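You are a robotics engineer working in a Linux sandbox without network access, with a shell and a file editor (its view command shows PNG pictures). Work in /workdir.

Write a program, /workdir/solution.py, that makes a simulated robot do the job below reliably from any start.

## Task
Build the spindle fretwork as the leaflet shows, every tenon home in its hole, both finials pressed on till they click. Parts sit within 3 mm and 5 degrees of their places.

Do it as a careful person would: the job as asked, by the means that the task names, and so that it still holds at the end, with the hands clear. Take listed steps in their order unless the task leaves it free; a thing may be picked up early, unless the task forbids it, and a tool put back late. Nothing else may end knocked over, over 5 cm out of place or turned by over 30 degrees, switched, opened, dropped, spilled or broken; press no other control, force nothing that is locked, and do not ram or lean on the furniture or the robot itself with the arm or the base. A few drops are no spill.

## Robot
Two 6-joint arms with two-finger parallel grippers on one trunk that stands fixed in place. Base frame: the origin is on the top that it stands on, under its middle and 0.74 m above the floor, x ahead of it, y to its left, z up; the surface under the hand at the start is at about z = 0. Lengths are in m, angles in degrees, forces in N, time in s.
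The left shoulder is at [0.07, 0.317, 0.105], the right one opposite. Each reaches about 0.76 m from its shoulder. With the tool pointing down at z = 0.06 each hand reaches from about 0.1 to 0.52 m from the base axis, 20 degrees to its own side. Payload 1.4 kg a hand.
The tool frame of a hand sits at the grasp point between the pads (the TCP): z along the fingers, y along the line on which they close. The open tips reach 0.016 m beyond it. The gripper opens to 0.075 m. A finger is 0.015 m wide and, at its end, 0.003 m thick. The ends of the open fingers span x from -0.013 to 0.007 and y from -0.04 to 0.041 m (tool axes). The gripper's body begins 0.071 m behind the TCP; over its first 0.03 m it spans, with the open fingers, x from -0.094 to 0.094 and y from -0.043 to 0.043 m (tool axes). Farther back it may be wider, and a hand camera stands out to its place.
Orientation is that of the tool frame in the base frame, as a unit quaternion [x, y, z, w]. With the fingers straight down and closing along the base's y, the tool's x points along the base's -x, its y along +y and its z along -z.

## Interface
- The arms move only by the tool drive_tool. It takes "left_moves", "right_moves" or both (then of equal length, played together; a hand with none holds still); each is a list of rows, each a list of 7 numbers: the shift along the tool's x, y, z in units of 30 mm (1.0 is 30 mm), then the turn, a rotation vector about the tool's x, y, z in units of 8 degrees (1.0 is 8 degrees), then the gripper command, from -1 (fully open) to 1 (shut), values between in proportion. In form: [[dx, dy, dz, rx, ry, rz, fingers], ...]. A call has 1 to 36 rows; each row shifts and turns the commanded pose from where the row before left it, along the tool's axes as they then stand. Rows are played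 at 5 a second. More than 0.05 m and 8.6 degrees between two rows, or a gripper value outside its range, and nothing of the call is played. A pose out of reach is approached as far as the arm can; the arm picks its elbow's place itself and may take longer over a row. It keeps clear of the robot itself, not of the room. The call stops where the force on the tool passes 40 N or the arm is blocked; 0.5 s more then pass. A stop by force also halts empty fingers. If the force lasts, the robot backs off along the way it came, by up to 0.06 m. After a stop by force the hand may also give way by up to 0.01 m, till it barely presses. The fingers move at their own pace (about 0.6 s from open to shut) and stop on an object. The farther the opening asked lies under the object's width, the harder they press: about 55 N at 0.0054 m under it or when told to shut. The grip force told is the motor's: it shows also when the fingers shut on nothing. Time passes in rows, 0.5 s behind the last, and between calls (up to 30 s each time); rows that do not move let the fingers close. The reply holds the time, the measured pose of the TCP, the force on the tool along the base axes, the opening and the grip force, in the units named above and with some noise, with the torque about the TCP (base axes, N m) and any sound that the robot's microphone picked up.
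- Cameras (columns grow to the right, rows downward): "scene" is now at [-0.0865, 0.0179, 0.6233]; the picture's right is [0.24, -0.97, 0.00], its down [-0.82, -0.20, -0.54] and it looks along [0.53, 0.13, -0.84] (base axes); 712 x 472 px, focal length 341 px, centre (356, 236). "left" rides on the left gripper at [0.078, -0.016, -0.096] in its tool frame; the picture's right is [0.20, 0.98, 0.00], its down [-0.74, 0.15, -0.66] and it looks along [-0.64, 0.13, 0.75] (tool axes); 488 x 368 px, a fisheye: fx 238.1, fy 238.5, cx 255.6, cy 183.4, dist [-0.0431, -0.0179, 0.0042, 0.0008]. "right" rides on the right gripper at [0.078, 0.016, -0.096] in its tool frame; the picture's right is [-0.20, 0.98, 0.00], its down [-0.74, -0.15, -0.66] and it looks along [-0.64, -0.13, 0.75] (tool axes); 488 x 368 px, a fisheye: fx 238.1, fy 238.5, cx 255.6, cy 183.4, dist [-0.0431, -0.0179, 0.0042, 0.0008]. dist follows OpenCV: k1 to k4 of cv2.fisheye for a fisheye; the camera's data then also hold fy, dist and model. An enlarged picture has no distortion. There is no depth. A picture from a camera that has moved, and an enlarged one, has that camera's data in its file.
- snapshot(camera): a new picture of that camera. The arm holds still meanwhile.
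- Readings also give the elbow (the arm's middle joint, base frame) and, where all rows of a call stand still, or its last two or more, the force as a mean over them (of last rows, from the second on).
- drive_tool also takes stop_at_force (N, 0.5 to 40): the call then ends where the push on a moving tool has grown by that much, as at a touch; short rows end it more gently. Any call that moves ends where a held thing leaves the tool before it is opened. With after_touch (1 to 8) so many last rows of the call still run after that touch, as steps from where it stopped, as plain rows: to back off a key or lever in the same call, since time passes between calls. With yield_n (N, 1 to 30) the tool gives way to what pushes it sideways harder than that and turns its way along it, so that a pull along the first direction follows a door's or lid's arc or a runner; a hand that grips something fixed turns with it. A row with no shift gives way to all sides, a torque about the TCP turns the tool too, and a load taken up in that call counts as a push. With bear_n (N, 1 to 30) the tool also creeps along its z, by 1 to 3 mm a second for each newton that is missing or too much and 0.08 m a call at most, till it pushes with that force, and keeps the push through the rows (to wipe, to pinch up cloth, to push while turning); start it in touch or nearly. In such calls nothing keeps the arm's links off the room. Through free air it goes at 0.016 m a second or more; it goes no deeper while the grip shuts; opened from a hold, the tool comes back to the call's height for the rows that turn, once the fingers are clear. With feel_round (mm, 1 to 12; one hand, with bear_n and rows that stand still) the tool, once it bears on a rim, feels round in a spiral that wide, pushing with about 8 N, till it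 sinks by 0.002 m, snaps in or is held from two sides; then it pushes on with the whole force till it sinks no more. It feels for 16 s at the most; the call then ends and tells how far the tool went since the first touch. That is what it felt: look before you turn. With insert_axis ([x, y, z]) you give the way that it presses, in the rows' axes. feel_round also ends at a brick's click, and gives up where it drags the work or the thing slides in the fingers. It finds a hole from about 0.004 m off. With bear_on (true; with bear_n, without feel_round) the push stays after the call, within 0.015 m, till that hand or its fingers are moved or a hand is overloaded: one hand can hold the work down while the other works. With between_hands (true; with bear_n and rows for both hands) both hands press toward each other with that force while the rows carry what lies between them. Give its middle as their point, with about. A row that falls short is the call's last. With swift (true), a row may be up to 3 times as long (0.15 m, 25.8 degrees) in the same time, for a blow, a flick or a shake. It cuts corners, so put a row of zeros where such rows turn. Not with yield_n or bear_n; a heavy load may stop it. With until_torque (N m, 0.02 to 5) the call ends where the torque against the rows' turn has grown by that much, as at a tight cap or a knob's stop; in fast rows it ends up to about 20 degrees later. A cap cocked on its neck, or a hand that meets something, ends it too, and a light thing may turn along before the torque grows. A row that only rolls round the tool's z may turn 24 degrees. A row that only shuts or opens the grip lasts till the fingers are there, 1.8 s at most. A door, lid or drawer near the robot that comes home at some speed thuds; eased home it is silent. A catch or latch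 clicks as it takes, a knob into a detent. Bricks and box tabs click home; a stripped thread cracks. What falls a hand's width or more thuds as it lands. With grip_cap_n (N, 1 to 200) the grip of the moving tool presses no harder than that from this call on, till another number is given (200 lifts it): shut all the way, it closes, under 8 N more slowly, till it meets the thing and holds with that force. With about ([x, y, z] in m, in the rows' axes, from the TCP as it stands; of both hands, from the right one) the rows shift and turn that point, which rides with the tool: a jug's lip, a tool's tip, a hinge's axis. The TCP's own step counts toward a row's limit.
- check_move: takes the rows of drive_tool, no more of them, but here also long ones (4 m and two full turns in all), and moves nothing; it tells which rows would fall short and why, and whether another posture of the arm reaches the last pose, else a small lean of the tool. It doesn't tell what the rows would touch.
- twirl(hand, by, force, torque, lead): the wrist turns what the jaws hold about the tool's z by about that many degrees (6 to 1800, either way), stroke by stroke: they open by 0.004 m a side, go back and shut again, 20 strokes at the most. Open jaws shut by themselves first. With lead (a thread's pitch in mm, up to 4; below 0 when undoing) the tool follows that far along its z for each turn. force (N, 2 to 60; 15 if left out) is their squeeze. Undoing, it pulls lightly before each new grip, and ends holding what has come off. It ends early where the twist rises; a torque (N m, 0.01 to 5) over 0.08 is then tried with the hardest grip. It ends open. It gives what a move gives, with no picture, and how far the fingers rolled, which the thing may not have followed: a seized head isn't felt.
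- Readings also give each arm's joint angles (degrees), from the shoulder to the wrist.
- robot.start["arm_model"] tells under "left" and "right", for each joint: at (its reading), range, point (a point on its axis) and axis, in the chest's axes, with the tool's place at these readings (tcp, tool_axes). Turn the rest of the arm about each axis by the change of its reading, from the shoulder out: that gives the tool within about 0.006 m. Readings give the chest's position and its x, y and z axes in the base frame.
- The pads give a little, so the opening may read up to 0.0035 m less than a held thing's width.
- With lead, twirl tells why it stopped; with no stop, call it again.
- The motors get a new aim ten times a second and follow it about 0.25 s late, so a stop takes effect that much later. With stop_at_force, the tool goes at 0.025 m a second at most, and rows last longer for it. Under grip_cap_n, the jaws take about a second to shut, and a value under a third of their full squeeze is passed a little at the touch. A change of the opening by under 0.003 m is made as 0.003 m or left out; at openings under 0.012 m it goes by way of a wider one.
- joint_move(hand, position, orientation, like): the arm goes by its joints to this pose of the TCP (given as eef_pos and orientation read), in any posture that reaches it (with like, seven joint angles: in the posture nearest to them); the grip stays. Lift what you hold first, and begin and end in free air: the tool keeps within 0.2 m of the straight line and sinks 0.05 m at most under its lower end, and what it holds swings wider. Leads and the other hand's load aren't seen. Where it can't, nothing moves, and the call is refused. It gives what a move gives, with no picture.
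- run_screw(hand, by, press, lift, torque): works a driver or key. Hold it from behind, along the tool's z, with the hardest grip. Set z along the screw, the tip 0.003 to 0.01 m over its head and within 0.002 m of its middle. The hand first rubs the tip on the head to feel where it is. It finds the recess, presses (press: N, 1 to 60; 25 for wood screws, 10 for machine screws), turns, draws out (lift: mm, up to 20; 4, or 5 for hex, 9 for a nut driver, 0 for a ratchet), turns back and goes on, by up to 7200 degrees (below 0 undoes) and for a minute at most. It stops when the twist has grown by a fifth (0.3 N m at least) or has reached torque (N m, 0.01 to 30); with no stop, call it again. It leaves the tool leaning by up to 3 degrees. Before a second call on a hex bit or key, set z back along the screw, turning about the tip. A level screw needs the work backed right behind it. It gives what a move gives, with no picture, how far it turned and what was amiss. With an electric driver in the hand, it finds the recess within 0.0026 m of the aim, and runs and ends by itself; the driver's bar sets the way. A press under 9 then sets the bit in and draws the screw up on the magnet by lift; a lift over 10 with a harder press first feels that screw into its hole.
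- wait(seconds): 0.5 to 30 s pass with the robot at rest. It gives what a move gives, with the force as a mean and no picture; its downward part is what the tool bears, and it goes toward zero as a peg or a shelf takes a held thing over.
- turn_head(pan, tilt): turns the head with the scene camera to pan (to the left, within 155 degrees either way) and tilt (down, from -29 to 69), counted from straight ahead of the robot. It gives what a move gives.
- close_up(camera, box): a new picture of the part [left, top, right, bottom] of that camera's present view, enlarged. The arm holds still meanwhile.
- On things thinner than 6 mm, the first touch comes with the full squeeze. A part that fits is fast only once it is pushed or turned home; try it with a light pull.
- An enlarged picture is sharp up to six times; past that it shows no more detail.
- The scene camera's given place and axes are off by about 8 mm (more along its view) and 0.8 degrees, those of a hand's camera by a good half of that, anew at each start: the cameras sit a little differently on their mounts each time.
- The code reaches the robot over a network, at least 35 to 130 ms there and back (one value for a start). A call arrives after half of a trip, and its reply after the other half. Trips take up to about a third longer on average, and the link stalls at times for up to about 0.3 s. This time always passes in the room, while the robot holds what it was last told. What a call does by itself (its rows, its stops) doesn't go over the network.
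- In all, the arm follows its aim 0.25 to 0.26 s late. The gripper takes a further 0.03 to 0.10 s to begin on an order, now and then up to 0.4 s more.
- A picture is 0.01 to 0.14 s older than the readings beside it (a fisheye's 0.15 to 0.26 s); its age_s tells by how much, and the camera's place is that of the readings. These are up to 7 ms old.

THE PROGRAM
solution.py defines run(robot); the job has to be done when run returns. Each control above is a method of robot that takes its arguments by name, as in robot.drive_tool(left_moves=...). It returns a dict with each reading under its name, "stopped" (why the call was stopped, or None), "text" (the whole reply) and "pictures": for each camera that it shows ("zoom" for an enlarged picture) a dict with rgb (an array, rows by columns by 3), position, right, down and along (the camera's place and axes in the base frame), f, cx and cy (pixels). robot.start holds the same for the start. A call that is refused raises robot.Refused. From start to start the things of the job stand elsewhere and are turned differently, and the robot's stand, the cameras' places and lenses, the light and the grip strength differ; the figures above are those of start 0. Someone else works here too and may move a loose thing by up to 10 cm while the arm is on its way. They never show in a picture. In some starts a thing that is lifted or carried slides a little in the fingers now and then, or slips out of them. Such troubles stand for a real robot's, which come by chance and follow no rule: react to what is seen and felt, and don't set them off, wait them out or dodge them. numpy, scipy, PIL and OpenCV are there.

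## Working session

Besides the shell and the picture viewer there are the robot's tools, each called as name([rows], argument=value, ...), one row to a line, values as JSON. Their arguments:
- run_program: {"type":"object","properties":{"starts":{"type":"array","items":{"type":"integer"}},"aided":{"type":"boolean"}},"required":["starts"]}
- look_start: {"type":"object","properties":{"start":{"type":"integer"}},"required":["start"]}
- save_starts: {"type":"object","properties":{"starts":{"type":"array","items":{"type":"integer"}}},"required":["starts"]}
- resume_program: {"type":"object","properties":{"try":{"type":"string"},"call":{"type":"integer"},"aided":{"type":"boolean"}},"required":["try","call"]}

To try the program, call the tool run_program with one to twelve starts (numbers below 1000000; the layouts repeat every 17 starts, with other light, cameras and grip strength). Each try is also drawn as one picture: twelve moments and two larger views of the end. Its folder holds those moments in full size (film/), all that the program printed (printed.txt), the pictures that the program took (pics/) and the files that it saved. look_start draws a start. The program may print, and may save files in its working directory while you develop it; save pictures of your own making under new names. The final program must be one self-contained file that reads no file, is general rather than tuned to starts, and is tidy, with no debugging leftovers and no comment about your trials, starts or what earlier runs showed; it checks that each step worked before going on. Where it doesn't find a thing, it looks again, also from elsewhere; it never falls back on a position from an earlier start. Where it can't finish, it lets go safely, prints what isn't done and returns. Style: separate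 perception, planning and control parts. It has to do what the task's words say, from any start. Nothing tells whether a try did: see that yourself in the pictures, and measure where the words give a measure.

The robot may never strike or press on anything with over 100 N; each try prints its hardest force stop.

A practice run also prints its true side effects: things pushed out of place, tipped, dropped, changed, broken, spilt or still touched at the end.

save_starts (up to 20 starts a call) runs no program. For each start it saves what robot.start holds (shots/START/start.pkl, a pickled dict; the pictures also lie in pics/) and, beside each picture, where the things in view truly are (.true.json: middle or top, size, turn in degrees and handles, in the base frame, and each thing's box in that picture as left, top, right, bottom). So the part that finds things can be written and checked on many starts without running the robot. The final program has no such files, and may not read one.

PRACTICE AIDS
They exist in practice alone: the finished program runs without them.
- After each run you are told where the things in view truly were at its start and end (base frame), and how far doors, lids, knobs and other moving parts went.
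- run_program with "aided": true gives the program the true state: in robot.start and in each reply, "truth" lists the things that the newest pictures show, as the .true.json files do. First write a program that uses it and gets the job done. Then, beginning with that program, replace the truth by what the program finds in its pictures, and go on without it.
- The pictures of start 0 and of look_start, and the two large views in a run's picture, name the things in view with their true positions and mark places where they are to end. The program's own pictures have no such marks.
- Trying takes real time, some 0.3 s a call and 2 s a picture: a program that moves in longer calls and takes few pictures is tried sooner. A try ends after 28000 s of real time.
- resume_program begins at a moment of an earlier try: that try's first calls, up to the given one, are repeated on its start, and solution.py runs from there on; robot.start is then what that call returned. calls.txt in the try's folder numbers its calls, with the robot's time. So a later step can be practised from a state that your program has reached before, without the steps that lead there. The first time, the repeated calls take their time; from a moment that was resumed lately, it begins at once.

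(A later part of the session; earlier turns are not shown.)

```bash
cd /workdir; cat src/c3_eyes.py src/c4_find.py
```

```text
# ======================================================================================
# Perception: looking at known things
# ======================================================================================

CELL = 2.5 * MM
WORK_AREA = np.stack(np.meshgrid(np.arange(0.02, 0.58, CELL), np.arange(-0.36, 0.64, CELL), 0, indexing="ij"), -1)[:, :, 0]
IN_HOLE = spread((0.2, 0.2, 0.1), (0.2, 0.2, 0.01))
LEANING = respread(spread(0.1, (1.2, 1.2, 0)), pose(p=10 * MM * UP))


def on_table(shape, T, shift, turn):
    """The covariance of a shape at pose T that may have been slid (mm) and turned (degrees) on the table."""
    return respread(spread((shift, shift, 0), (0, 0, turn)), pose(T[:3, :3], -T[:3, :3] @ shape.middle))


def slid(thing, shift, turn):
    return on_table(thing.shape, thing.pose(), shift, turn)


def in_fingers(thing, shift, turn):
    """The covariance of a held thing that may have slid (mm) and swivelled (degrees) between the pads."""
    return respread(spread((shift, 0.05 * shift, shift), (0.1 * turn, turn, 0.1 * turn)), thing.place.value)


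def unscreened(camera, points, chosen, screens):
    """Those of the chosen points (table frame) that no screen hides from the camera."""
    points, chosen = carry(inverse(camera.pose()), points), chosen.copy()
    for screen, T in screens:
        local = carry(inverse(T), points[chosen])
        chosen[chosen] = ~screen.hides(inverse(T)[:3, 3], local, 4 * MM) & (screen.distance(local) > 4 * MM)
    return chosen


class Eyes:
    """Takes enlarged pictures and corrects the belief by them."""

    def __init__(self, robot, world):
        self.robot, self.world, self.belief = robot, world, world.belief

    def shoot(self, camera, points, pad=8 * MM):
        """An enlarged picture of those of the points (table frame) that the camera covers, or None."""
        points = carry(inverse(camera.pose()), np.reshape(points, (-1, 3)))
        points = points[camera.covers(points)]
        if not len(points):
            return None
        pixels, pad = camera.pixels(points), pad * camera.lens["f"] / np.linalg.norm(points, axis=1, keepdims=True)
        return self.shoot_box(camera, (pixels - pad).min(0), (pixels + pad).max(0))

    def shoot_box(self, camera, low, high):
        middle, half = (low + high) / 2, np.maximum((high - low) / 2, camera.size / 16)
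        box = np.r_[np.maximum(middle - half, 0), np.minimum(middle + half, camera.size)]
        picture = self.robot.close_up(camera=camera.name, box=[float(edge) for edge in box])["pictures"]["zoom"]
        if camera.balance is None:
            camera.balance = self.white_balance(View(picture, np.ones(3)), camera)
        return View(picture, camera.balance)

    def overview(self, camera):
        """A picture of as much of the work area as the camera has before it."""
        if camera.parent is TABLE:
            return self.shoot(camera, WORK_AREA[::10, ::10])
        return self.shoot_box(camera, camera.size * (0.22, 0), camera.size * (0.82, 0.66))

    @staticmethod
    def sample(view, camera, points):
        """The colours at a grid of points in the table's frame, and which of them lie within the view."""
        points = carry(inverse(camera.pose()), points)
        pixels = view.project(points)
        return view.read(view.rgb, pixels), view.holds(pixels) & (points[..., 2] > 0.05)

    def white_balance(self, view, camera):
        """The gains that make the table grey: it is what most of the lighter part of the work area shows."""
        colours, shown = self.sample(view, camera, WORK_AREA[::3, ::3])
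        shown = unscreened(camera, WORK_AREA[::3, ::3], shown, self.world.screens(camera))
        colours = colours[shown & (colours.max(-1) < 250)]
        if len(colours) < 50:
            return np.ones(3)
        lightness = colours.mean(1, keepdims=True) + 1
        return 1 / np.median((colours / lightness)[lightness[:, 0] >= np.percentile(lightness, 40)], axis=0)

    def fit(self, view, camera, thing, leeway=None):
        expected, cov = self.belief.predict(camera, thing)
        cov = cov + spread(0.3, 0.15) + (0 if leeway is None else leeway)
        return align(view, thing.shape, expected, cov, self.world.screens(camera, thing))

    def try_out(self, view, camera, parent, guesses, screens):
        """The fit of each guess (kind, place on the parent, covariance), none of which is taken into the belief."""
        base, base_cov = self.belief.predict(camera, parent)
        return [align(view, SHAPES[kind], base @ place, respread(base_cov, place) + cov + spread(0.3, 0.15), screens)
                for kind, place, cov in guesses]

    def accept(self, camera, thing, fit):
        """Takes a fit into the belief, allowing for what the shapes and the edges cannot tell exactly."""
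        sight = thing.shape.middle - inverse(fit.anchor)[:3, 3]
        floor = spread(0.08, 0.03 if isinstance(thing.shape, Bar) else 0.08 * 0.1 / thing.shape.reach)
        floor[:3, :3] += np.outer(sight, sight) * (0.0002 / thing.shape.reach ** 0.7) ** 2
        soften = np.linalg.inv(np.eye(6) + fit.information @ floor)
        self.belief.fuse(camera, thing, fit.anchor, soften @ fit.information, soften @ fit.pull)

    def observe(self, view, camera, thing, leeways=()):
        """Seeks the thing where it should be, then with each leeway. True or False: seen or not. None: out of sight."""
        fits = []
        for leeway in (None, *leeways):
            fits.append(self.fit(view, camera, thing, leeway))
            if not fits[-1].in_sight:
                return None
            if fits[-1].good:
                if leeway is not None:
                    self.belief.loosen(thing.place, leeway)
                self.accept(camera, thing, fits[-1])
                return True
        if fits[0].fair and leeways and fits[0].quality > max(fit.quality for fit in fits) - 0.05:
            self.accept(camera, thing, fits[0])
            return True
        return False

    def observe_fingers(self, view, camera):
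        """Finds how a hand's camera sits on its mount from the outline of the fully open fingers."""
        expected, cov = self.belief.predict(camera, camera.fingers)
        fit = align(view, camera.fingers.shape, expected, cov + spread(0.2, 0.1))
        if fit.good and fit.quality > 0.7:
            self.accept(camera, camera.fingers, fit)

    def observe_setting(self, view, camera, base, spot, but=None):
        """Takes the bearings from the bar that a base stands on and from what it carries near a spot."""
        while base is not TABLE and base.parent is not TABLE:
            base = base.parent
        if base is not TABLE:
            self.observe(view, camera, base, [slid(base, 3, 2)])
            riders = [rider for rider in self.world.riders(base) if rider is not but]
            riders.sort(key=lambda rider: rider.shape.distance(carry(inverse(rider.pose()), [spot]))[0])
            for rider in riders[:3]:
                self.observe(view, camera, rider, [LEANING] if rider.kind in RODS else [])

    def gauge(self, view, camera, part, seat):
        """Finds how high above its seat a part stands. True or False: seen or plainly not there. None: cannot tell."""
        play = spread((0.3, 0.3, 3), (1.2, 1.2, 0.15))
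        guesses = [(part.kind, shifted(seat.place, height * UP), play) for height in np.arange(0, seat.stroke + 3 * MM, 6 * MM)]
        fits = self.try_out(view, camera, seat.base, guesses, self.world.screens(camera, part))
        fit, (_, place, _) = max(zip(fits, guesses), key=lambda pair: pair[0].merit if pair[0].in_sight else 0)
        if fit.good and fit.quality > 0.62:
            self.belief.set_down(part, seat.base, place, play)
            self.accept(camera, part, fit)
            return True
        return False if fit.quality < 0.4 and all(fit.in_sight and fit.open_share > 0.4 for fit in fits) else None


# ======================================================================================
# Perception: finding things that are not known yet
# ======================================================================================

def bar_spots(wood, shape, count=3):
    """The likeliest poses of a bar in a map of the work area that holds 1 for wood, -1 for none and 0 for unseen."""
    wood = cv2.resize(wood.astype(np.float32), None, fx=0.5, fy=0.5, interpolation=cv2.INTER_AREA)
    reach = int((shape.reach + 30 * MM) / (2 * CELL))
    grid = np.stack(np.mgrid[-reach:reach + 1, -reach:reach + 1], -1) * 2 * CELL
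    yaws, scores = np.arange(0, 180, 3) * DEG, []
    for yaw in yaws:
        beyond = np.abs(grid @ rot_z(yaw)[:2, :2]) - shape.half[:2]
        ring = np.abs(beyond.max(-1) - 18 * MM) < 7 * MM
        zones = ((beyond.max(-1) < 0, 0.5), (ring & (beyond[..., 0] < 0), -0.35), (ring & (beyond[..., 1] < 0), -0.15))
        kernel = sum(weight * zone / zone.sum() for zone, weight in zones)
        scores.append(cv2.filter2D(wood, -1, kernel, borderType=cv2.BORDER_CONSTANT))
    best, spots = np.max(scores, axis=0), []
    while len(spots) < count and best.max() > 0.3:
        row, col = np.unravel_index(best.argmax(), best.shape)
        yaw = yaws[np.argmax([score[row, col] for score in scores])]
        spots.append(pose(rot_z(yaw), WORK_AREA[0, 0] + CELL * np.array([2 * row + 0.5, 2 * col + 0.5, 0])))
        cv2.circle(best, (int(col), int(row)), 6, 0, -1)
    return spots


def resting(kind, middle, lean, yaw, shift, turn):
    """A guess at a part on the table with its axis leaning from upright: (kind, place, covariance)."""
    shape, R = SHAPES[kind], rot_z(yaw) @ rot_y(lean)
    depth = (shape.profile[:, 0] * np.sin(lean) - shape.profile[:, 1] * np.cos(lean)).max()
    T = pose(R, (middle - R @ shape.middle) * [1, 1, 0] + depth * UP)
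    tipping = 14 if kind == "ball" and lean else 2.5 if kind in RODS else 0.5
    tipped = respread(spread(2 if kind in RODS else 0.2, (tipping, tipping, 0)), pose(p=-shape.middle))
    return kind, T, on_table(shape, T, shift, turn) + tipped


def guesses_at(spot, length, bearing):
    """What a patch of wood of that length may be, in rounds from the usual to the rare."""
    if length > 85 * MM:
        return [[resting(kind, spot, 90 * DEG, bearing + flip, 10, 4) for kind in RODS for flip in (0, np.pi)]]
    yaws = np.arange(0, 360, 30) * DEG
    return [[resting("ball", spot, 0, 0, 6, 0)] + [resting("finial", spot, 90 * DEG, yaw, 6, 12) for yaw in yaws],
            [resting("finial", spot, 0, 0, 6, 0)]
            + [resting("ball", spot, lean * DEG, yaw, 6, 0) for lean in (30, 60, 88) for yaw in yaws[::1 + (lean == 30)]]]


class Finder:
    """Makes out the parts of the kit among whatever else is on the table."""

    def __init__(self, eyes):
        self.eyes, self.world = eyes, eyes.world

    def wood_map(self, view, camera, height):
        """For each cell of the work area at that height: 1 for wood not yet accounted for, -1 for none, 0 for unseen."""
        points = WORK_AREA + height * UP
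        colours, shown = self.eyes.sample(view, camera, points)
        shown = unscreened(camera, points, shown, self.world.arm_screens(camera))
        red, green, blue = np.moveaxis(colours, -1, 0)
        wood = shown & (is_wood(woodness(colours)) > 0.5) & (red - green > 0.3 * (red - blue)) & (green > 0.42 * red)
        return 2.0 * unscreened(camera, points, wood, self.world.screens(camera)) - shown

    def adopt(self, camera, parent, guess, fit):
        kind, place, cov = guess
        thing = self.world.add(kind, parent, place, cov)
        self.eyes.accept(camera, thing, fit)
        if parent is TABLE:
            self.world.ground += list(thing.outline()[:, :2])
        return thing

    def find_bar(self, view, camera, kind):
        """Seeks a rail or a rack in an overview and makes sure of it in a closer picture."""
        shape, choices = SHAPES[kind], []
        for T in bar_spots(self.wood_map(view, camera, shape.half[2]), shape):
            guess = (kind, T, on_table(shape, T, 11, 4) + spread(0.05, 0.02))
            choices.append((self.fit_bar(view, camera, guess).merit, guess))
        for _, guess in sorted(choices, key=lambda choice: -choice[0])[:2]:
            closer = self.eyes.shoot(camera, carry(guess[1], shape.corners), 25 * MM)
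            fit = closer and self.fit_bar(closer, camera, guess)
            if fit and fit.good and fit.quality > 0.72 and fit.open_share > 0.15:
                return self.adopt(camera, TABLE, guess, fit)
        return None

    def fit_bar(self, view, camera, guess):
        kind, T, _ = guess
        screens = self.world.screens(camera)
        if kind == "rack":
            screens += [(SHAPES["post"], inverse(camera.pose()) @ T @ pose(p=hole)) for hole in SHAPES[kind].holes]
        return self.eyes.try_out(view, camera, TABLE, [guess], screens)[0]

    def patches(self, view, camera):
        """Patches of wood in an overview that have the size of a part: (spot on the table, length, bearing)."""
        height, found = 12 * MM, []
        wood = (self.wood_map(view, camera, height) > 0).astype(np.uint8)
        wood = cv2.morphologyEx(cv2.morphologyEx(wood, cv2.MORPH_CLOSE, np.ones((3, 3))), cv2.MORPH_OPEN, np.ones((3, 3)))
        count, labels = cv2.connectedComponents(wood)
        for label in range(1, count):
            cells = WORK_AREA[labels == label]
            if 150 * MM ** 2 < len(cells) * CELL ** 2 < 7000 * MM ** 2:
                axis = np.linalg.eigh(np.cov(cells.T))[1][:, 2]
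                along = (cells - cells.mean(0)) @ axis
                length, spot = np.ptp(along), cells.mean(0) + axis * (along.min() + along.max()) / 2
                ends = (-1, 1) if 55 * MM < length <= 85 * MM else (0,)
                found += [(spot + end * axis * (length / 2 - 18 * MM), length, np.arctan2(axis[1], axis[0]))
                          for end in ends if length < 220 * MM]
        return found

    def find_loose(self, view, camera, kinds):
        """Takes a closer picture of each patch of wood in an overview and adopts those that are parts of these kinds."""
        for spot, length, bearing in self.patches(view, camera):
            rounds = guesses_at(spot, length, bearing)
            if not any(guess[0] in kinds for guess in rounds[0]):
                continue
            closer = self.eyes.shoot(camera, [spot + 12 * MM * UP], max(length / 2, 25 * MM) + 25 * MM)
            choices = []
            for guesses in rounds if closer else ():
                fits = self.eyes.try_out(closer, camera, TABLE, guesses, self.world.screens(camera))
                choices += [(fit, guess) for fit, guess in zip(fits, guesses) if fit.good and fit.open_share > 0.5]
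                if any(fit.merit > 0.8 for fit, _ in choices):
                    break
            if choices:
                fit, guess = max(choices, key=lambda choice: choice[0].merit)
                if fit.merit > 0.72 and fit.edges >= 55:
                    self.adopt(camera, TABLE, guess, fit)

    def rod_scores(self, view, camera, rod):
        """How well each kind of rod fits where this one stands, in a list that is empty if too little is in sight."""
        guesses = [(kind, rod.place.value, spread(0.4, 0.5)) for kind in RODS]
        fits = self.eyes.try_out(view, camera, rod.parent, guesses, self.world.screens(camera, rod))
        return [[fit.merit for fit in fits]] if all(fit.in_sight and fit.open_share > 0.45 for fit in fits) else []


def rod_kind(scores):
    """The kind of rod that the scores of some views speak for; None for an empty hole."""
    mean = np.mean(scores, axis=0) if scores else np.zeros(len(RODS))
    return RODS[mean.argmax()] if mean.max() > 0.5 else None


def is_clear(scores):
    if not scores:
        return False
    second, best = np.sort(np.mean(scores, axis=0))[-2:]
    return best < 0.35 or best > 0.65 and best - second > 0.08 or len(scores) >= 3
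```

```bash
cd /workdir; cat src/d_plan.py src/e_control.py
```

```text
# ======================================================================================
# Planning
# ======================================================================================

class Trouble(Exception):
    """A step did not go as planned; it may be tried anew."""


TRAVEL_CLEARANCE = 22 * MM
BACK_OFF = 45 * MM
STEP_BACK = 25 * MM
HOVER = 7 * MM


class Fence:
    """The space known to be free of other things: over the kit, widening upward, and high up round the arms' feet."""

    CEILING = 0.63
    DISCS = np.array([(x, y * sign) for x, y in ((0.06, 0.3), (-0.14, 0.38)) for sign in (-1, 1)])

    def __init__(self, ground):
        feet = [arm_foot(side)[:2] for side in SIDES]
        self.sides = ConvexHull(np.array(ground + feet)).equations if ground else None

    def distance(self, points):
        """How far inside the points are."""
        flat, z = points[:, :2], points[:, 2]
        inside = np.minimum(0.27 - cdist(flat, self.DISCS).min(1), z - 0.2)
        if self.sides is not None:
            inside = np.maximum(inside, 15 * MM + 0.3 * z - (flat @ self.sides[:, :2].T + self.sides[:, 2]).max(1))
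        return np.minimum(inside, self.CEILING - z)


class Obstacles:
    """What one arm, with a given finger gap and whatever it holds, has to keep clear of."""

    def __init__(self, world, arm, gap, loaded=True, ignore=()):
        self.arm, self.gap, self.fence = arm, gap, Fence(world.ground)
        held = world.riders(arm)
        self.load = np.zeros((0, 4))
        for thing in held if loaded else ():
            balls = thing.shape.spheres()
            self.load = np.r_[self.load, np.c_[carry(relative(arm, thing), balls[:, :3]), balls[:, 3]]]
        self.solids = [(thing.shape, thing.pose()) for thing in world.things if thing not in held and thing not in ignore]
        self.solids += [(other.body(PARKED[side]), np.eye(4)) for side, other in world.arms.items() if other is not arm]
        self.solids.append((POLE, np.eye(4)))

    def add(self, shape, T):
        self.solids.append((shape, T))
        return self

    def clearance(self, joints, table_factor=1.0):
        """For each posture, the least distance to anything (up to 40 mm) and how far the arm is inside the fence."""
        centres, radii = self.arm.balls_at(joints, self.gap, self.load)
        trunk = len(LINK_BALLS[0]) + len(LINK_BALLS[1])
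        hand = trunk + len(LINK_BALLS[2]) + len(LINK_BALLS[3])
        own = np.linalg.norm(centres[:, hand::3, None] - centres[:, None, :trunk], axis=3) - radii[hand::3, None] - radii[:trunk]
        fenced = self.fence.distance(centres[:, trunk:].reshape(-1, 3)).reshape(len(centres), -1) - radii[trunk:]
        centres, radii = centres[:, len(LINK_BALLS[0]) + 2:], radii[len(LINK_BALLS[0]) + 2:]
        points, radii = centres.reshape(-1, 3), np.tile(radii, len(centres))
        room = np.minimum(table_factor * (points[:, 2] - radii), 40 * MM)
        for shape, T in self.solids:
            near = ((points - carry(T, shape.middle)) ** 2).sum(1) < (shape.reach + radii + 40 * MM) ** 2
            if near.any():
                room[near] = np.minimum(room[near], shape.distance(carry(inverse(T), points[near])) - radii[near])
        return np.array([np.minimum(room.reshape(len(centres), -1).min(1), own.min((1, 2)) + 5 * MM), fenced.min(1)])


def joint_travel(change):
    """Roughly how far (m) the hand moves with a change of posture."""
    return np.linalg.norm(change * [0.45, 0.45, 0.4, 0.35, 0.3, 0.2], axis=-1)


def between(a, b, step):
    return np.linspace(a, b, 2 + int(joint_travel(b - a) / step))


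def find_route(obstacles, start, goal, rng):
    """Postures from start to goal between which the arm can move freely: two random trees that grow together."""
    ends, side = np.array([start, goal]), obstacles.arm.side
    tight, least_room = obstacles.clearance(ends), min(joint_room(side, ends).min() - 0.01, 0)

    def free(a, b):
        path = between(a, b, 10 * MM)
        away = joint_travel(path[:, None] - ends)
        needed = (tight[:, None] - [[[1.5 * MM]], [[5 * MM]]] + 0.15 * np.maximum(away - 0.02, 0)).min(2)
        needed = np.minimum(needed, [[TRAVEL_CLEARANCE], [0]])
        return (joint_room(side, path) >= least_room).all() and (obstacles.clearance(path) >= needed).all()

    def nearest(tree, posture):
        return tree[joint_travel(np.array([branch[-1] for branch in tree]) - posture).argmin()]

    if free(start, goal):
        return [start, goal]
    trees = [[start]], [[goal]]
    for attempt in range(3000):
        grown, other = trees[attempt % 2], trees[1 - attempt % 2]
        sample = start + rng.random() * (goal - start) + rng.normal((0, -12, -15, 0, 0, 0), (20, 20, 25, 25, 20, 25)) * DEG
        if attempt > 100 and rng.random() < 0.3:
            sample[1:] = TUCKED[1:] + rng.normal(0, 3, 5) * DEG
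        branch = nearest(grown, sample)
        tip = branch[-1] + (sample - branch[-1]) * min(1, rng.uniform(0.03, 0.2) / joint_travel(sample - branch[-1]))
        if free(branch[-1], tip):
            grown.append(branch + [tip])
            if free(tip, nearest(other, tip)[-1]):
                route = grown[-1] + nearest(other, tip)[::-1]
                return shorten(route[::-1] if attempt % 2 else route, free)
    raise Trouble("no free way for the %s arm" % side)


def shorten(route, free):
    route = [route[0]] + [posture for a, b in zip(route, route[1:]) for posture in between(a, b, 0.06)[1:]]
    short, at = [route[0]], 0
    while at < len(route) - 1:
        at = next((k for k in range(len(route) - 1, at + 1, -1) if free(route[at], route[k])), at + 1)
        short.append(route[at])
    return short


class Grip:
    """A way to hold a part: a point of it (mm) lies between the pads, depth beyond the TCP; the tilt counts from its z."""

    def __init__(self, point, depth, tilt_deg, width, merit, roll_deg=0, pinch=True):
        self.contact = np.array([0 if pinch else 4, 0, depth]) * MM
        self.tool = pose(rot_y(np.pi - tilt_deg * DEG) @ rot_z(roll_deg * DEG), np.array(point) * MM) @ pose(p=-self.contact)
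        self.tilt, self.width, self.merit, self.pinch = tilt_deg * DEG, width * MM, merit, pinch
        self.opening = self.width + (16 if pinch else 7) * MM


def grips_for(kind):
    """A little tilt keeps the soft wrist right above the part; much tilt is for parts that lie on their side."""
    if kind == "top rail":
        return [Grip((along, 0, 9), 9.5, tilt, 40, -abs(along) / 40 - abs(tilt) / 60)
                for along in range(-125, 126, 25) for tilt in (-32, -20, 10, 20, 32)]
    steep = (55, 62, 70, 80, 90, -90, -80, -70)
    if kind == "finial":
        return [Grip((0, 0, 7), 6.5, tilt, 24, -abs(abs(tilt) - 70) / 25) for tilt in steep]
    if kind == "ball":
        return [Grip((0, 0, 0), 5.5, tilt, 29, -abs(tilt - 22) / 15) for tilt in (12, 16, 20, 25, 30, 36, 45, *steep[:5])]
    height, width = {"post": (112, 28), "spindle": (119, 14)}.get(kind, (114, 10))
    return ([Grip((0, 0, height), 0, tilt, width, -abs(tilt - 14) / 12) for tilt in (12, 16, 20, 25, 30, 38)]
            + [Grip((0, 0, height), 5 if kind == "post" else 11, tilt, width, -3 - abs(tilt) / 30) for tilt in steep])


def spare_grips(kind):
    """Further grips that will do for moving a part to a better spot; a finial can also be held end to end."""
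    if kind != "finial":
        return []
    return ([Grip((0, 0, 7), 6.5, tilt, 24, -abs(abs(tilt) - 90) / 40) for tilt in (-120, -105, -60, 105, 120)]
            + [Grip((0, 0, 20.5), 7.5, 90, 41, -1, roll) for roll in (-90, 90)])


def presses_for(kind):
    """Ways to bear on a part that is already on its seat; a ball is pushed by the finger tips astride its dowel."""
    if kind == "ball":
        return [Grip((0, 0, 13), 16.5, tilt, 12.5, -tilt / 5, pinch=False) for tilt in (14, 18, 21, 24, 28, 32, 36, 40)]
    if kind == "finial":
        return [Grip((0, 0, 22), 0, tilt, 24, -abs(tilt - 11) / 4) for tilt in (9, 11, 13, 15, 17, 20, 24)]
    return [grip for grip in grips_for(kind) if grip.tool[2, 2] < -0.8]


def twins(kind):
    """The turns that leave a part looking the same."""
    turns = [pose(rot_z(a * DEG)) for a in range(0, 360, 180 if kind == "top rail" else 10)]
    return turns + [turn @ pose(rot_x(np.pi)) for turn in turns] if kind == "ball" else turns


def backed_off(tool, distance=BACK_OFF):
    return shifted(tool, -distance * tool[:3, 2])


def approach(tool):
    return [tool, backed_off(tool, BACK_OFF / 2), backed_off(tool)]


def best_station(obstacles, ways, least=1.5 * MM):
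    """Of several ways (lists of tool poses), the one with most room: (merit, its number), or None."""
    arm, numbers, postures = obstacles.arm, [], []
    for number, way in enumerate(ways):
        joints = list(itertools.takewhile(lambda found: found is not None, map(arm.joints_at, way)))
        if len(joints) == len(way):
            numbers.append(number)
            postures.append(joints)
    if not numbers:
        return None
    postures = np.array(postures)
    room = joint_room(arm.side, postures).min(1)
    usable = room > (1 * DEG if least else -1 * DEG)
    if not usable.any():
        return None
    numbers, postures, room = np.array(numbers)[usable], postures[usable], room[usable]
    clearance, fenced = obstacles.clearance(postures.reshape(-1, 6), 4.0).reshape(2, len(postures), -1).min(2)
    merit = (-6 * np.exp(-clearance / (4 * MM)) - 2 * np.exp(-room / (3 * DEG)) + np.minimum(fenced, 0) / (15 * MM)
             - (postures[:, 0, 4] / (45 * DEG)) ** 2 - 0.4 * (postures[:, 0, 5] / (90 * DEG)) ** 2)
    merit[clearance < least] = -np.inf
    return (merit.max(), numbers[merit.argmax()]) if np.isfinite(merit.max()) else None


class Seat:
    """Where a part belongs: a place on its base, entered from above over the stroke (mm) and let go of at the slack."""

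    def __init__(self, kind, base, place, stroke, slack=0.0):
        self.kind, self.base, self.place = kind, base, place
        self.stroke, self.slack, self.unknowns = stroke * MM, slack * MM, base.unknowns

    def pose(self):
        return self.base.pose() @ self.place

    def height_of(self, part):
        """How far a part stands above this seat; a rail by its higher end."""
        return carry(relative(self, part), part.ends() * [1, 1, 0])[:, 2].max()

    def tool_for(self, part, height, like):
        """The tool's pose, turned as little as can be from like, that has a held part at a height above this seat."""
        held, goal = part.place.value, self.pose()
        R = like[:3, :3] @ held[:3, :3]
        for axis in (2, 0) if isinstance(part.shape, Bar) else (2,):
            R = rot_onto(R[:, axis], goal[:3, axis] * np.sign(R[:, axis] @ goal[:3, axis])) @ R
        return pose(R, goal[:3, 3] + height * (UP if self.base is TABLE else goal[:3, 2])) @ inverse(held)


class Plan:
    """One arm's way to go about a part: the grip and the tool's pose in the frame of the part or of its seat."""

    def __init__(self, arm, part, grip, tool, merit):
        self.arm, self.part, self.grip, self.tool, self.merit = arm, part, grip, tool, merit


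def best_plan(plans):
    return max(filter(None, plans), key=lambda plan: plan.merit, default=None)


def plan_taking(world, arm, part, start, grip):
    """The best way to take up a part that lies at the pose start with this grip, or None."""
    tools = [turn @ grip.tool for turn in twins(part.kind) if (start @ turn @ grip.tool)[2, 2] < -0.3]
    obstacles = Obstacles(world, arm, grip.opening, loaded=False, ignore=[part]).add(part.shape, start)
    best = best_station(obstacles, [approach(start @ tool) for tool in tools])
    return best and Plan(arm, part, grip, tools[best[1]], best[0])


def plan_leaving(world, arm, part, seat, grip, tool):
    """The best way to seat a part that is held like that (the tool's pose in the part's frame), or None."""
    released = shifted(seat.pose(), seat.slack * UP)
    tools, ways = [], []
    for turned in (turn @ tool for turn in twins(part.kind)):
        hover = arm.joints_at(shifted(seat.pose() @ turned, (seat.stroke + HOVER) * UP))
        if hover is not None and joint_room(arm.side, hover) > 2 * DEG:
            tools.append(turned)
            ways.append(approach(released @ turned))
    obstacles = Obstacles(world, arm, grip.opening, loaded=False, ignore=[part]).add(part.shape, released)
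    best = best_station(obstacles, ways)
    return best and Plan(arm, part, grip, tools[best[1]], best[0])


def plan_transfer(world, arm, part, start, seat, grips):
    """The best way for this arm to take a part from the pose start so that it can bring it to the seat, or None."""
    plans = []
    for grip in grips:
        take = plan_taking(world, arm, part, start, grip)
        leave = take and plan_leaving(world, arm, part, seat, grip, take.tool)
        if leave:
            plans.append(Plan(arm, part, grip, take.tool, grip.merit + take.merit + leave.merit))
    return best_plan(plans)


def plan_pressing(world, arm, part, seat):
    """The best way for this arm to press a part from where it is down into its seat, or None."""
    plans, obstacles = [], functools.partial(Obstacles, world, arm, ignore=[part])
    start = shifted(seat.pose(), max(seat.height_of(part), 0) * UP)
    for grip in presses_for(part.kind):
        tools = [turn @ grip.tool for turn in twins(part.kind) if turn[2, 2] > 0]
        ways = [[T @ tool for T in (seat.pose(), blend(seat.pose(), start, 0.5), start)]
                + [backed_off(T @ tool, STEP_BACK) for T in (seat.pose(), start)] for tool in tools]
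        best = best_station(obstacles(grip.opening), ways)
        if best:
            plans.append(Plan(arm, part, grip, tools[best[1]], grip.merit + best[0]))
    return best_plan(plans)


def free_holes(world, rack):
    return [hole for hole in rack.shape.holes
            if all(np.linalg.norm(rod.place.value[:2, 3] - hole[:2]) > 10 * MM for rod in world.all_on(rack))]


def rests_for(world, part):
    """Seats in which a part can be put aside: free holes of the racks for a rod, then the roomiest spots on the table."""
    racks = world.all_of("rack") if part.kind in RODS else []
    others = [thing for thing in world.things if thing is not part and thing.parent is TABLE]
    fence, balls, spots, rng = Fence(world.ground), part.shape.spheres(), [], np.random.default_rng(0)
    for spot, yaw in itertools.product(WORK_AREA[8::12, ::12].reshape(-1, 3), range(0, 1 if part.kind == "ball" else 360, 45)):
        if part.kind == "top rail":
            T = pose(rot_z(yaw * DEG), spot)
        else:
            T = resting(part.kind, spot, 0 if part.kind == "ball" else 90 * DEG, yaw * DEG, 0, 0)[1]
        points = carry(T, balls[:, :3])
        room = min([fence.distance(points).min() + 10 * MM, POLE.distance(points).min() - 30 * MM]
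                   + [np.linalg.norm(points - arm_foot(side) * [1, 1, 0], axis=1).min() - 0.11 for side in SIDES]
                   + [thing.shape.distance(carry(inverse(thing.pose()), points)).min() for thing in others]) - balls[:, 3].max()
        if room > 22 * MM:
            spots.append((min(room, 50 * MM) + 10 * MM * rng.random(), Seat(part.kind, TABLE, T, 12)))
    return ([Seat(part.kind, rack, pose(p=hole), 19) for rack in racks for hole in free_holes(world, rack)]
            + [seat for _, seat in sorted(spots, key=lambda spot: -spot[0])])


def plan_relay(world, part, seat):
    """Where to put a part down on the way so that it can be taken anew for its seat: (first plan, rest), or None."""
    def best_few(plans):
        return sorted(filter(None, plans), key=lambda plan: -plan.merit - plan.grip.merit)[:3]

    grips, takes, leaves, choices = grips_for(part.kind), [], [], []
    for arm in world.arms.values():
        takes += best_few(plan_taking(world, arm, part, part.pose(), grip) for grip in grips + spare_grips(part.kind))
        leaves += best_few(plan_leaving(world, arm, part, seat, grip, grip.tool) for grip in grips)
    for rest in rests_for(world, part) if takes and leaves else ():
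        seconds = [(plan_taking(world, leave.arm, part, rest.pose(), leave.grip), leave) for leave in leaves]
        seconds = [(take.merit + leave.merit + leave.grip.merit, leave.arm) for take, leave in seconds if take]
        for take in takes if len(seconds) >= min(3, len(leaves)) else ():
            first = plan_leaving(world, take.arm, part, rest, take.grip, take.tool)
            if first:
                second = max(merit + (arm is take.arm) for merit, arm in seconds)
                choices.append((take.grip.merit + take.merit + first.merit + second + take.arm.learnt, take, rest))
        if len({rest for _, _, rest in choices}) >= 12:
            break
    return max(choices, key=lambda choice: choice[0])[1:] if choices else None


def plan_viewpoint(world, arm, target, swing_deg, tilt_deg, distance, lowest=0.24):
    """A posture, as near to the wish as can be, in which the hand's camera sees the target ahead of the fingers."""
    eye, outward = world.cameras[arm.side].mount.value[:3, 3], target - arm_foot(arm.side)
    obstacles, choices = Obstacles(world, arm, arm.gap), []
    for swing, tilt, away, aside in itertools.product(range(-75, 76, 15), range(15, 66, 10), np.arange(0.2, 0.6, 0.05), (0, 18)):
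        R = rot_z(np.arctan2(outward[1], outward[0]) + swing * DEG) @ rot_y(np.pi - tilt * DEG)
        tool = pose(R, target - R @ (eye + away * rot_y(-(aside + 4) * DEG)[:, 2]))
        joints = arm.joints_at(tool) if tool[2, 3] >= lowest else None
        if joints is not None and joint_room(arm.side, joints) > 3 * DEG:
            wish = np.array([(swing - swing_deg) / 20, (tilt - tilt_deg) / 20, (away - distance) / 0.08, 1 - aside / 18])
            choices.append((wish @ wish, joints))
    for _, joints in sorted(choices, key=lambda choice: choice[0]):
        if (obstacles.clearance(joints)[:, 0] > (35 * MM, 0)).all():
            return joints
    return None


# ======================================================================================
# Control
# ======================================================================================

ROW_SHIFT, ROW_TURN, MOST_ROWS = 30 * MM, 8 * DEG, 36
FAINT_FORCE, CLEAR_FORCE, FORCE_STEP = 3.0, 5.0, 2.5
SINKING = 0.22 * MM  # how much lower than it is the tool reads for each newton that it bears


def stride(a, b):
    """The size of a move between two poses, with turns counted at a hand's length."""
    change = pose_log(inverse(a) @ b)
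    return max(np.linalg.norm(change[:3]), 0.25 * np.linalg.norm(change[3:]))


class Hand:
    """Moves one arm and its fingers. Poses handed to it are true poses of the tool in the table's frame."""

    def __init__(self, robot, world, side):
        self.robot, self.world, self.side = robot, world, side
        self.arm, self.camera = world.arms[side], world.cameras[side]
        self.fingers, self.reply, self.snaps, self.rng = -1.0, robot.start, 0, np.random.default_rng(0)

    def play(self, readings, rest=1, start=None, **options):
        """Drives from the present reading through further ones, a row each, and rests for some rows."""
        poses = [self.arm.reading() if start is None else start] + list(readings)
        changes = [pose_log(inverse(a) @ b) for a, b in zip(poses, poses[1:])] + [np.zeros(6)] * rest
        rows = [[*map(float, change / np.repeat([ROW_SHIFT, ROW_TURN], 3)), self.fingers] for change in changes]
        for first in range(0, len(rows), MOST_ROWS):
            try:
                self.reply = self.robot.drive_tool(**{self.side + "_moves": rows[first:first + MOST_ROWS]}, **options)
            except self.robot.Refused as refusal:
                raise Trouble("a move was refused: %s" % refusal) from refusal
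            for arm in self.world.arms.values():
                arm.moved_to(arm.read_tool(self.reply))
                arm.gap = self.reply[arm.side + "_finger_gap"]
            self.snaps += any(word in self.reply["text"].partition("heard")[2] for word in ("snap", "click"))
            if self.reply["stopped"]:
                raise Trouble("the %s arm was stopped: %s" % (self.side, self.reply["stopped"]))

    def set_fingers(self, gap):
        order = float(np.clip(1 - 2 * gap / WIDEST_GAP, -1, 1))
        if order != self.fingers:
            self.fingers = order
            self.play([], rest=3)

    def reading_at(self, T):
        joints = self.arm.joints_at(T)
        if joints is None or joint_room(self.side, joints) < -1.5 * DEG:
            raise Trouble("the %s arm cannot reach that pose" % self.side)
        return tool_pose(self.side, joints)

    def glide(self, T, step=8 * MM, rest=1):
        """Goes straight to a pose nearby."""
        start, end = self.arm.reading(), self.reading_at(T)
        count = 1 + int(stride(start, end) / step)
        self.play([blend(start, end, k / count) for k in range(1, count + 1)], rest)

    def miss(self, T, point):
        """How far a point that rides on the tool is from where pose T would have it."""
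        return carry(self.arm.pose(), point) - carry(T, point)

    def force(self):
        """The upward force on the tool, as the motors tell it."""
        return self.reply.get(self.side + "_mean force", self.reply[self.side + "_ft_force"])[2]

    def settle(self, T, tolerance=0.7 * MM, points=((0, 0, 0),), step=8 * MM):
        """Glides to a pose and makes up for what the soft joints fall short of, unless something is in the way."""
        for _ in range(4):
            self.glide(T, step)
            if np.linalg.norm(self.miss(T, points) * [1, 1, 0.5], axis=1).max() < tolerance or self.force() > 7:
                break

    def give(self, point):
        """How far each joint yields to a newton of upward force at a point of the tool."""
        lever = self.arm.reading()[:3, :3] @ point
        return joint_levers(self.side, self.arm.joints) @ np.r_[UP, np.cross(lever, UP)] / JOINT_STIFFNESS

    def reaim(self, aim, new_aim):
        """Changes the posture that the joints aim at, which under load is not the one they have."""
        new_aim = np.clip(new_aim, LOWEST - 2 * DEG, HIGHEST + 2 * DEG)
        poses = tool_pose(self.side, between(aim, new_aim, 3 * MM))
        self.play(poses[1:], 3, poses[0])
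        return new_aim

    def push(self, seated, points, end, firm, most):
        """Lowers points of the tool toward a height above where the pose seated has them, and tells the height reached.

        It stops at a snap, at the force most, when it slips aside, or near the end once the force is by firm above that of
        sliding. To raise the force, the soft joints are aimed as far beyond their places as an upright load bends them back."""
        self.play([], rest=3)
        idle, snaps, height = self.force(), self.snaps, self.miss(seated, points)[:, 2].max()
        step, more, drag, aim, patience = 1.5 * MM, 0.0, 0.0, self.arm.joints, 4
        for _ in range(50):
            goal = joints_for(self.side, self.reading_at(shifted(seated, (height - step) * UP)))
            give = self.give(np.mean(points, axis=0))
            aim = self.reaim(aim, aim + goal - self.arm.joints - give * min(more, 2.5 * DEG / np.linalg.norm(give)))
            miss, before = self.miss(seated, points), height
            height, aside = miss[:, 2].max(), np.linalg.norm(miss[:, :2], axis=1).max()
            force = self.force() - idle if self.force() - idle > FAINT_FORCE else 0.0
            lag = self.arm.reading()[2, 3] - tool_pose(self.side, aim + give * force)[2, 3]
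            if force > most or lag > (10 + force) * MM or aside > 12 * MM or self.snaps > snaps:
                break
            if patience < 4 or height < end + 2 * MM and force > drag + firm or height + SINKING * force < end - 1.5 * MM:
                if aside < 1.3 * MM or not force or not patience:
                    break
                step, more, patience = 0.0, 0.0, patience - 1
            elif before - height > max(0.6 * step, 1 * MM):
                drag = force if height > end + 3 * MM else drag
                step, more = min(max(1.5 * step, 1.5 * MM), 8 * MM, max(height - end + 1 * MM, 1.5 * MM)), 0.0
            else:
                step, more = (0.0, FORCE_STEP) if force > CLEAR_FORCE else (1.5 * MM, 0.0)
        if force or lag > 2 * MM:
            self.reaim(aim, self.arm.joints)
        return height + SINKING * force

    def withdraw(self, shift):
        """Shifts the tool that far, or as far as the arm can."""
        for share in (1, 0.75, 0.5, 0.25):
            T = shifted(self.arm.pose(), share * shift)
            joints = self.arm.joints_at(T)
            if joints is not None and joint_room(self.side, joints) > -1 * DEG:
                return self.glide(T, 6 * MM)

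    def back_off(self, distance=BACK_OFF):
        self.withdraw(-distance * self.arm.pose()[:3, 2])

    def follow(self, route, obstacles):
        """Goes along a route of postures, slowly at its corners and where it is tight."""
        legs = [between(a, b, 3 * MM) for a, b in zip(route, route[1:])]
        path = np.concatenate([legs[0][:1]] + [leg[1:] for leg in legs])
        poses = tool_pose(self.side, path)
        way = np.r_[0, np.cumsum([stride(a, b) for a, b in zip(poses, poses[1:])])]
        corners = way[np.r_[0, np.cumsum([len(leg) - 1 for leg in legs])]]
        pace = np.clip(obstacles.clearance(path)[0], 8 * MM, 32 * MM)
        pace = np.minimum(pace, np.sqrt((5 * MM) ** 2 + 14 * MM * np.abs(way[:, None] - corners).min(1)))
        times = np.r_[0, np.cumsum(np.diff(way) / pace[1:])]
        ticks = np.linspace(0, times[-1], 2 + int(times[-1]))[1:]
        self.play(tool_pose(self.side, np.array([np.interp(ticks, times, joint) for joint in path.T]).T))

    def travel_to(self, joints):
        if joint_travel(joints - self.arm.joints) > 5 * MM:
            obstacles = Obstacles(self.world, self.arm, self.arm.gap)
            self.follow(find_route(obstacles, self.arm.joints, joints, self.rng), obstacles)

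    def travel(self, T):
        self.travel_to(joints_for(self.side, self.reading_at(T)))

    def park(self):
        if joint_travel(PARKED[self.side] - self.arm.joints) > 30 * MM:
            self.travel_to(PARKED[self.side])

    def rise(self):
        """From the starting pose straight up, leaning the tool as the wrist needs it, to above all parts."""
        start, wrist = self.arm.reading(), heading(self.arm.joints[0] + np.pi / 2)
        heights = np.linspace(start[2, 3], 0.27, 12)[1:]
        self.play([pose(rot_exp(-wrist * np.interp(z, (0.14, 0.27), (0, 30 * DEG))) @ start[:3, :3], [*start[:2, 3], z])
                   for z in heights])
```

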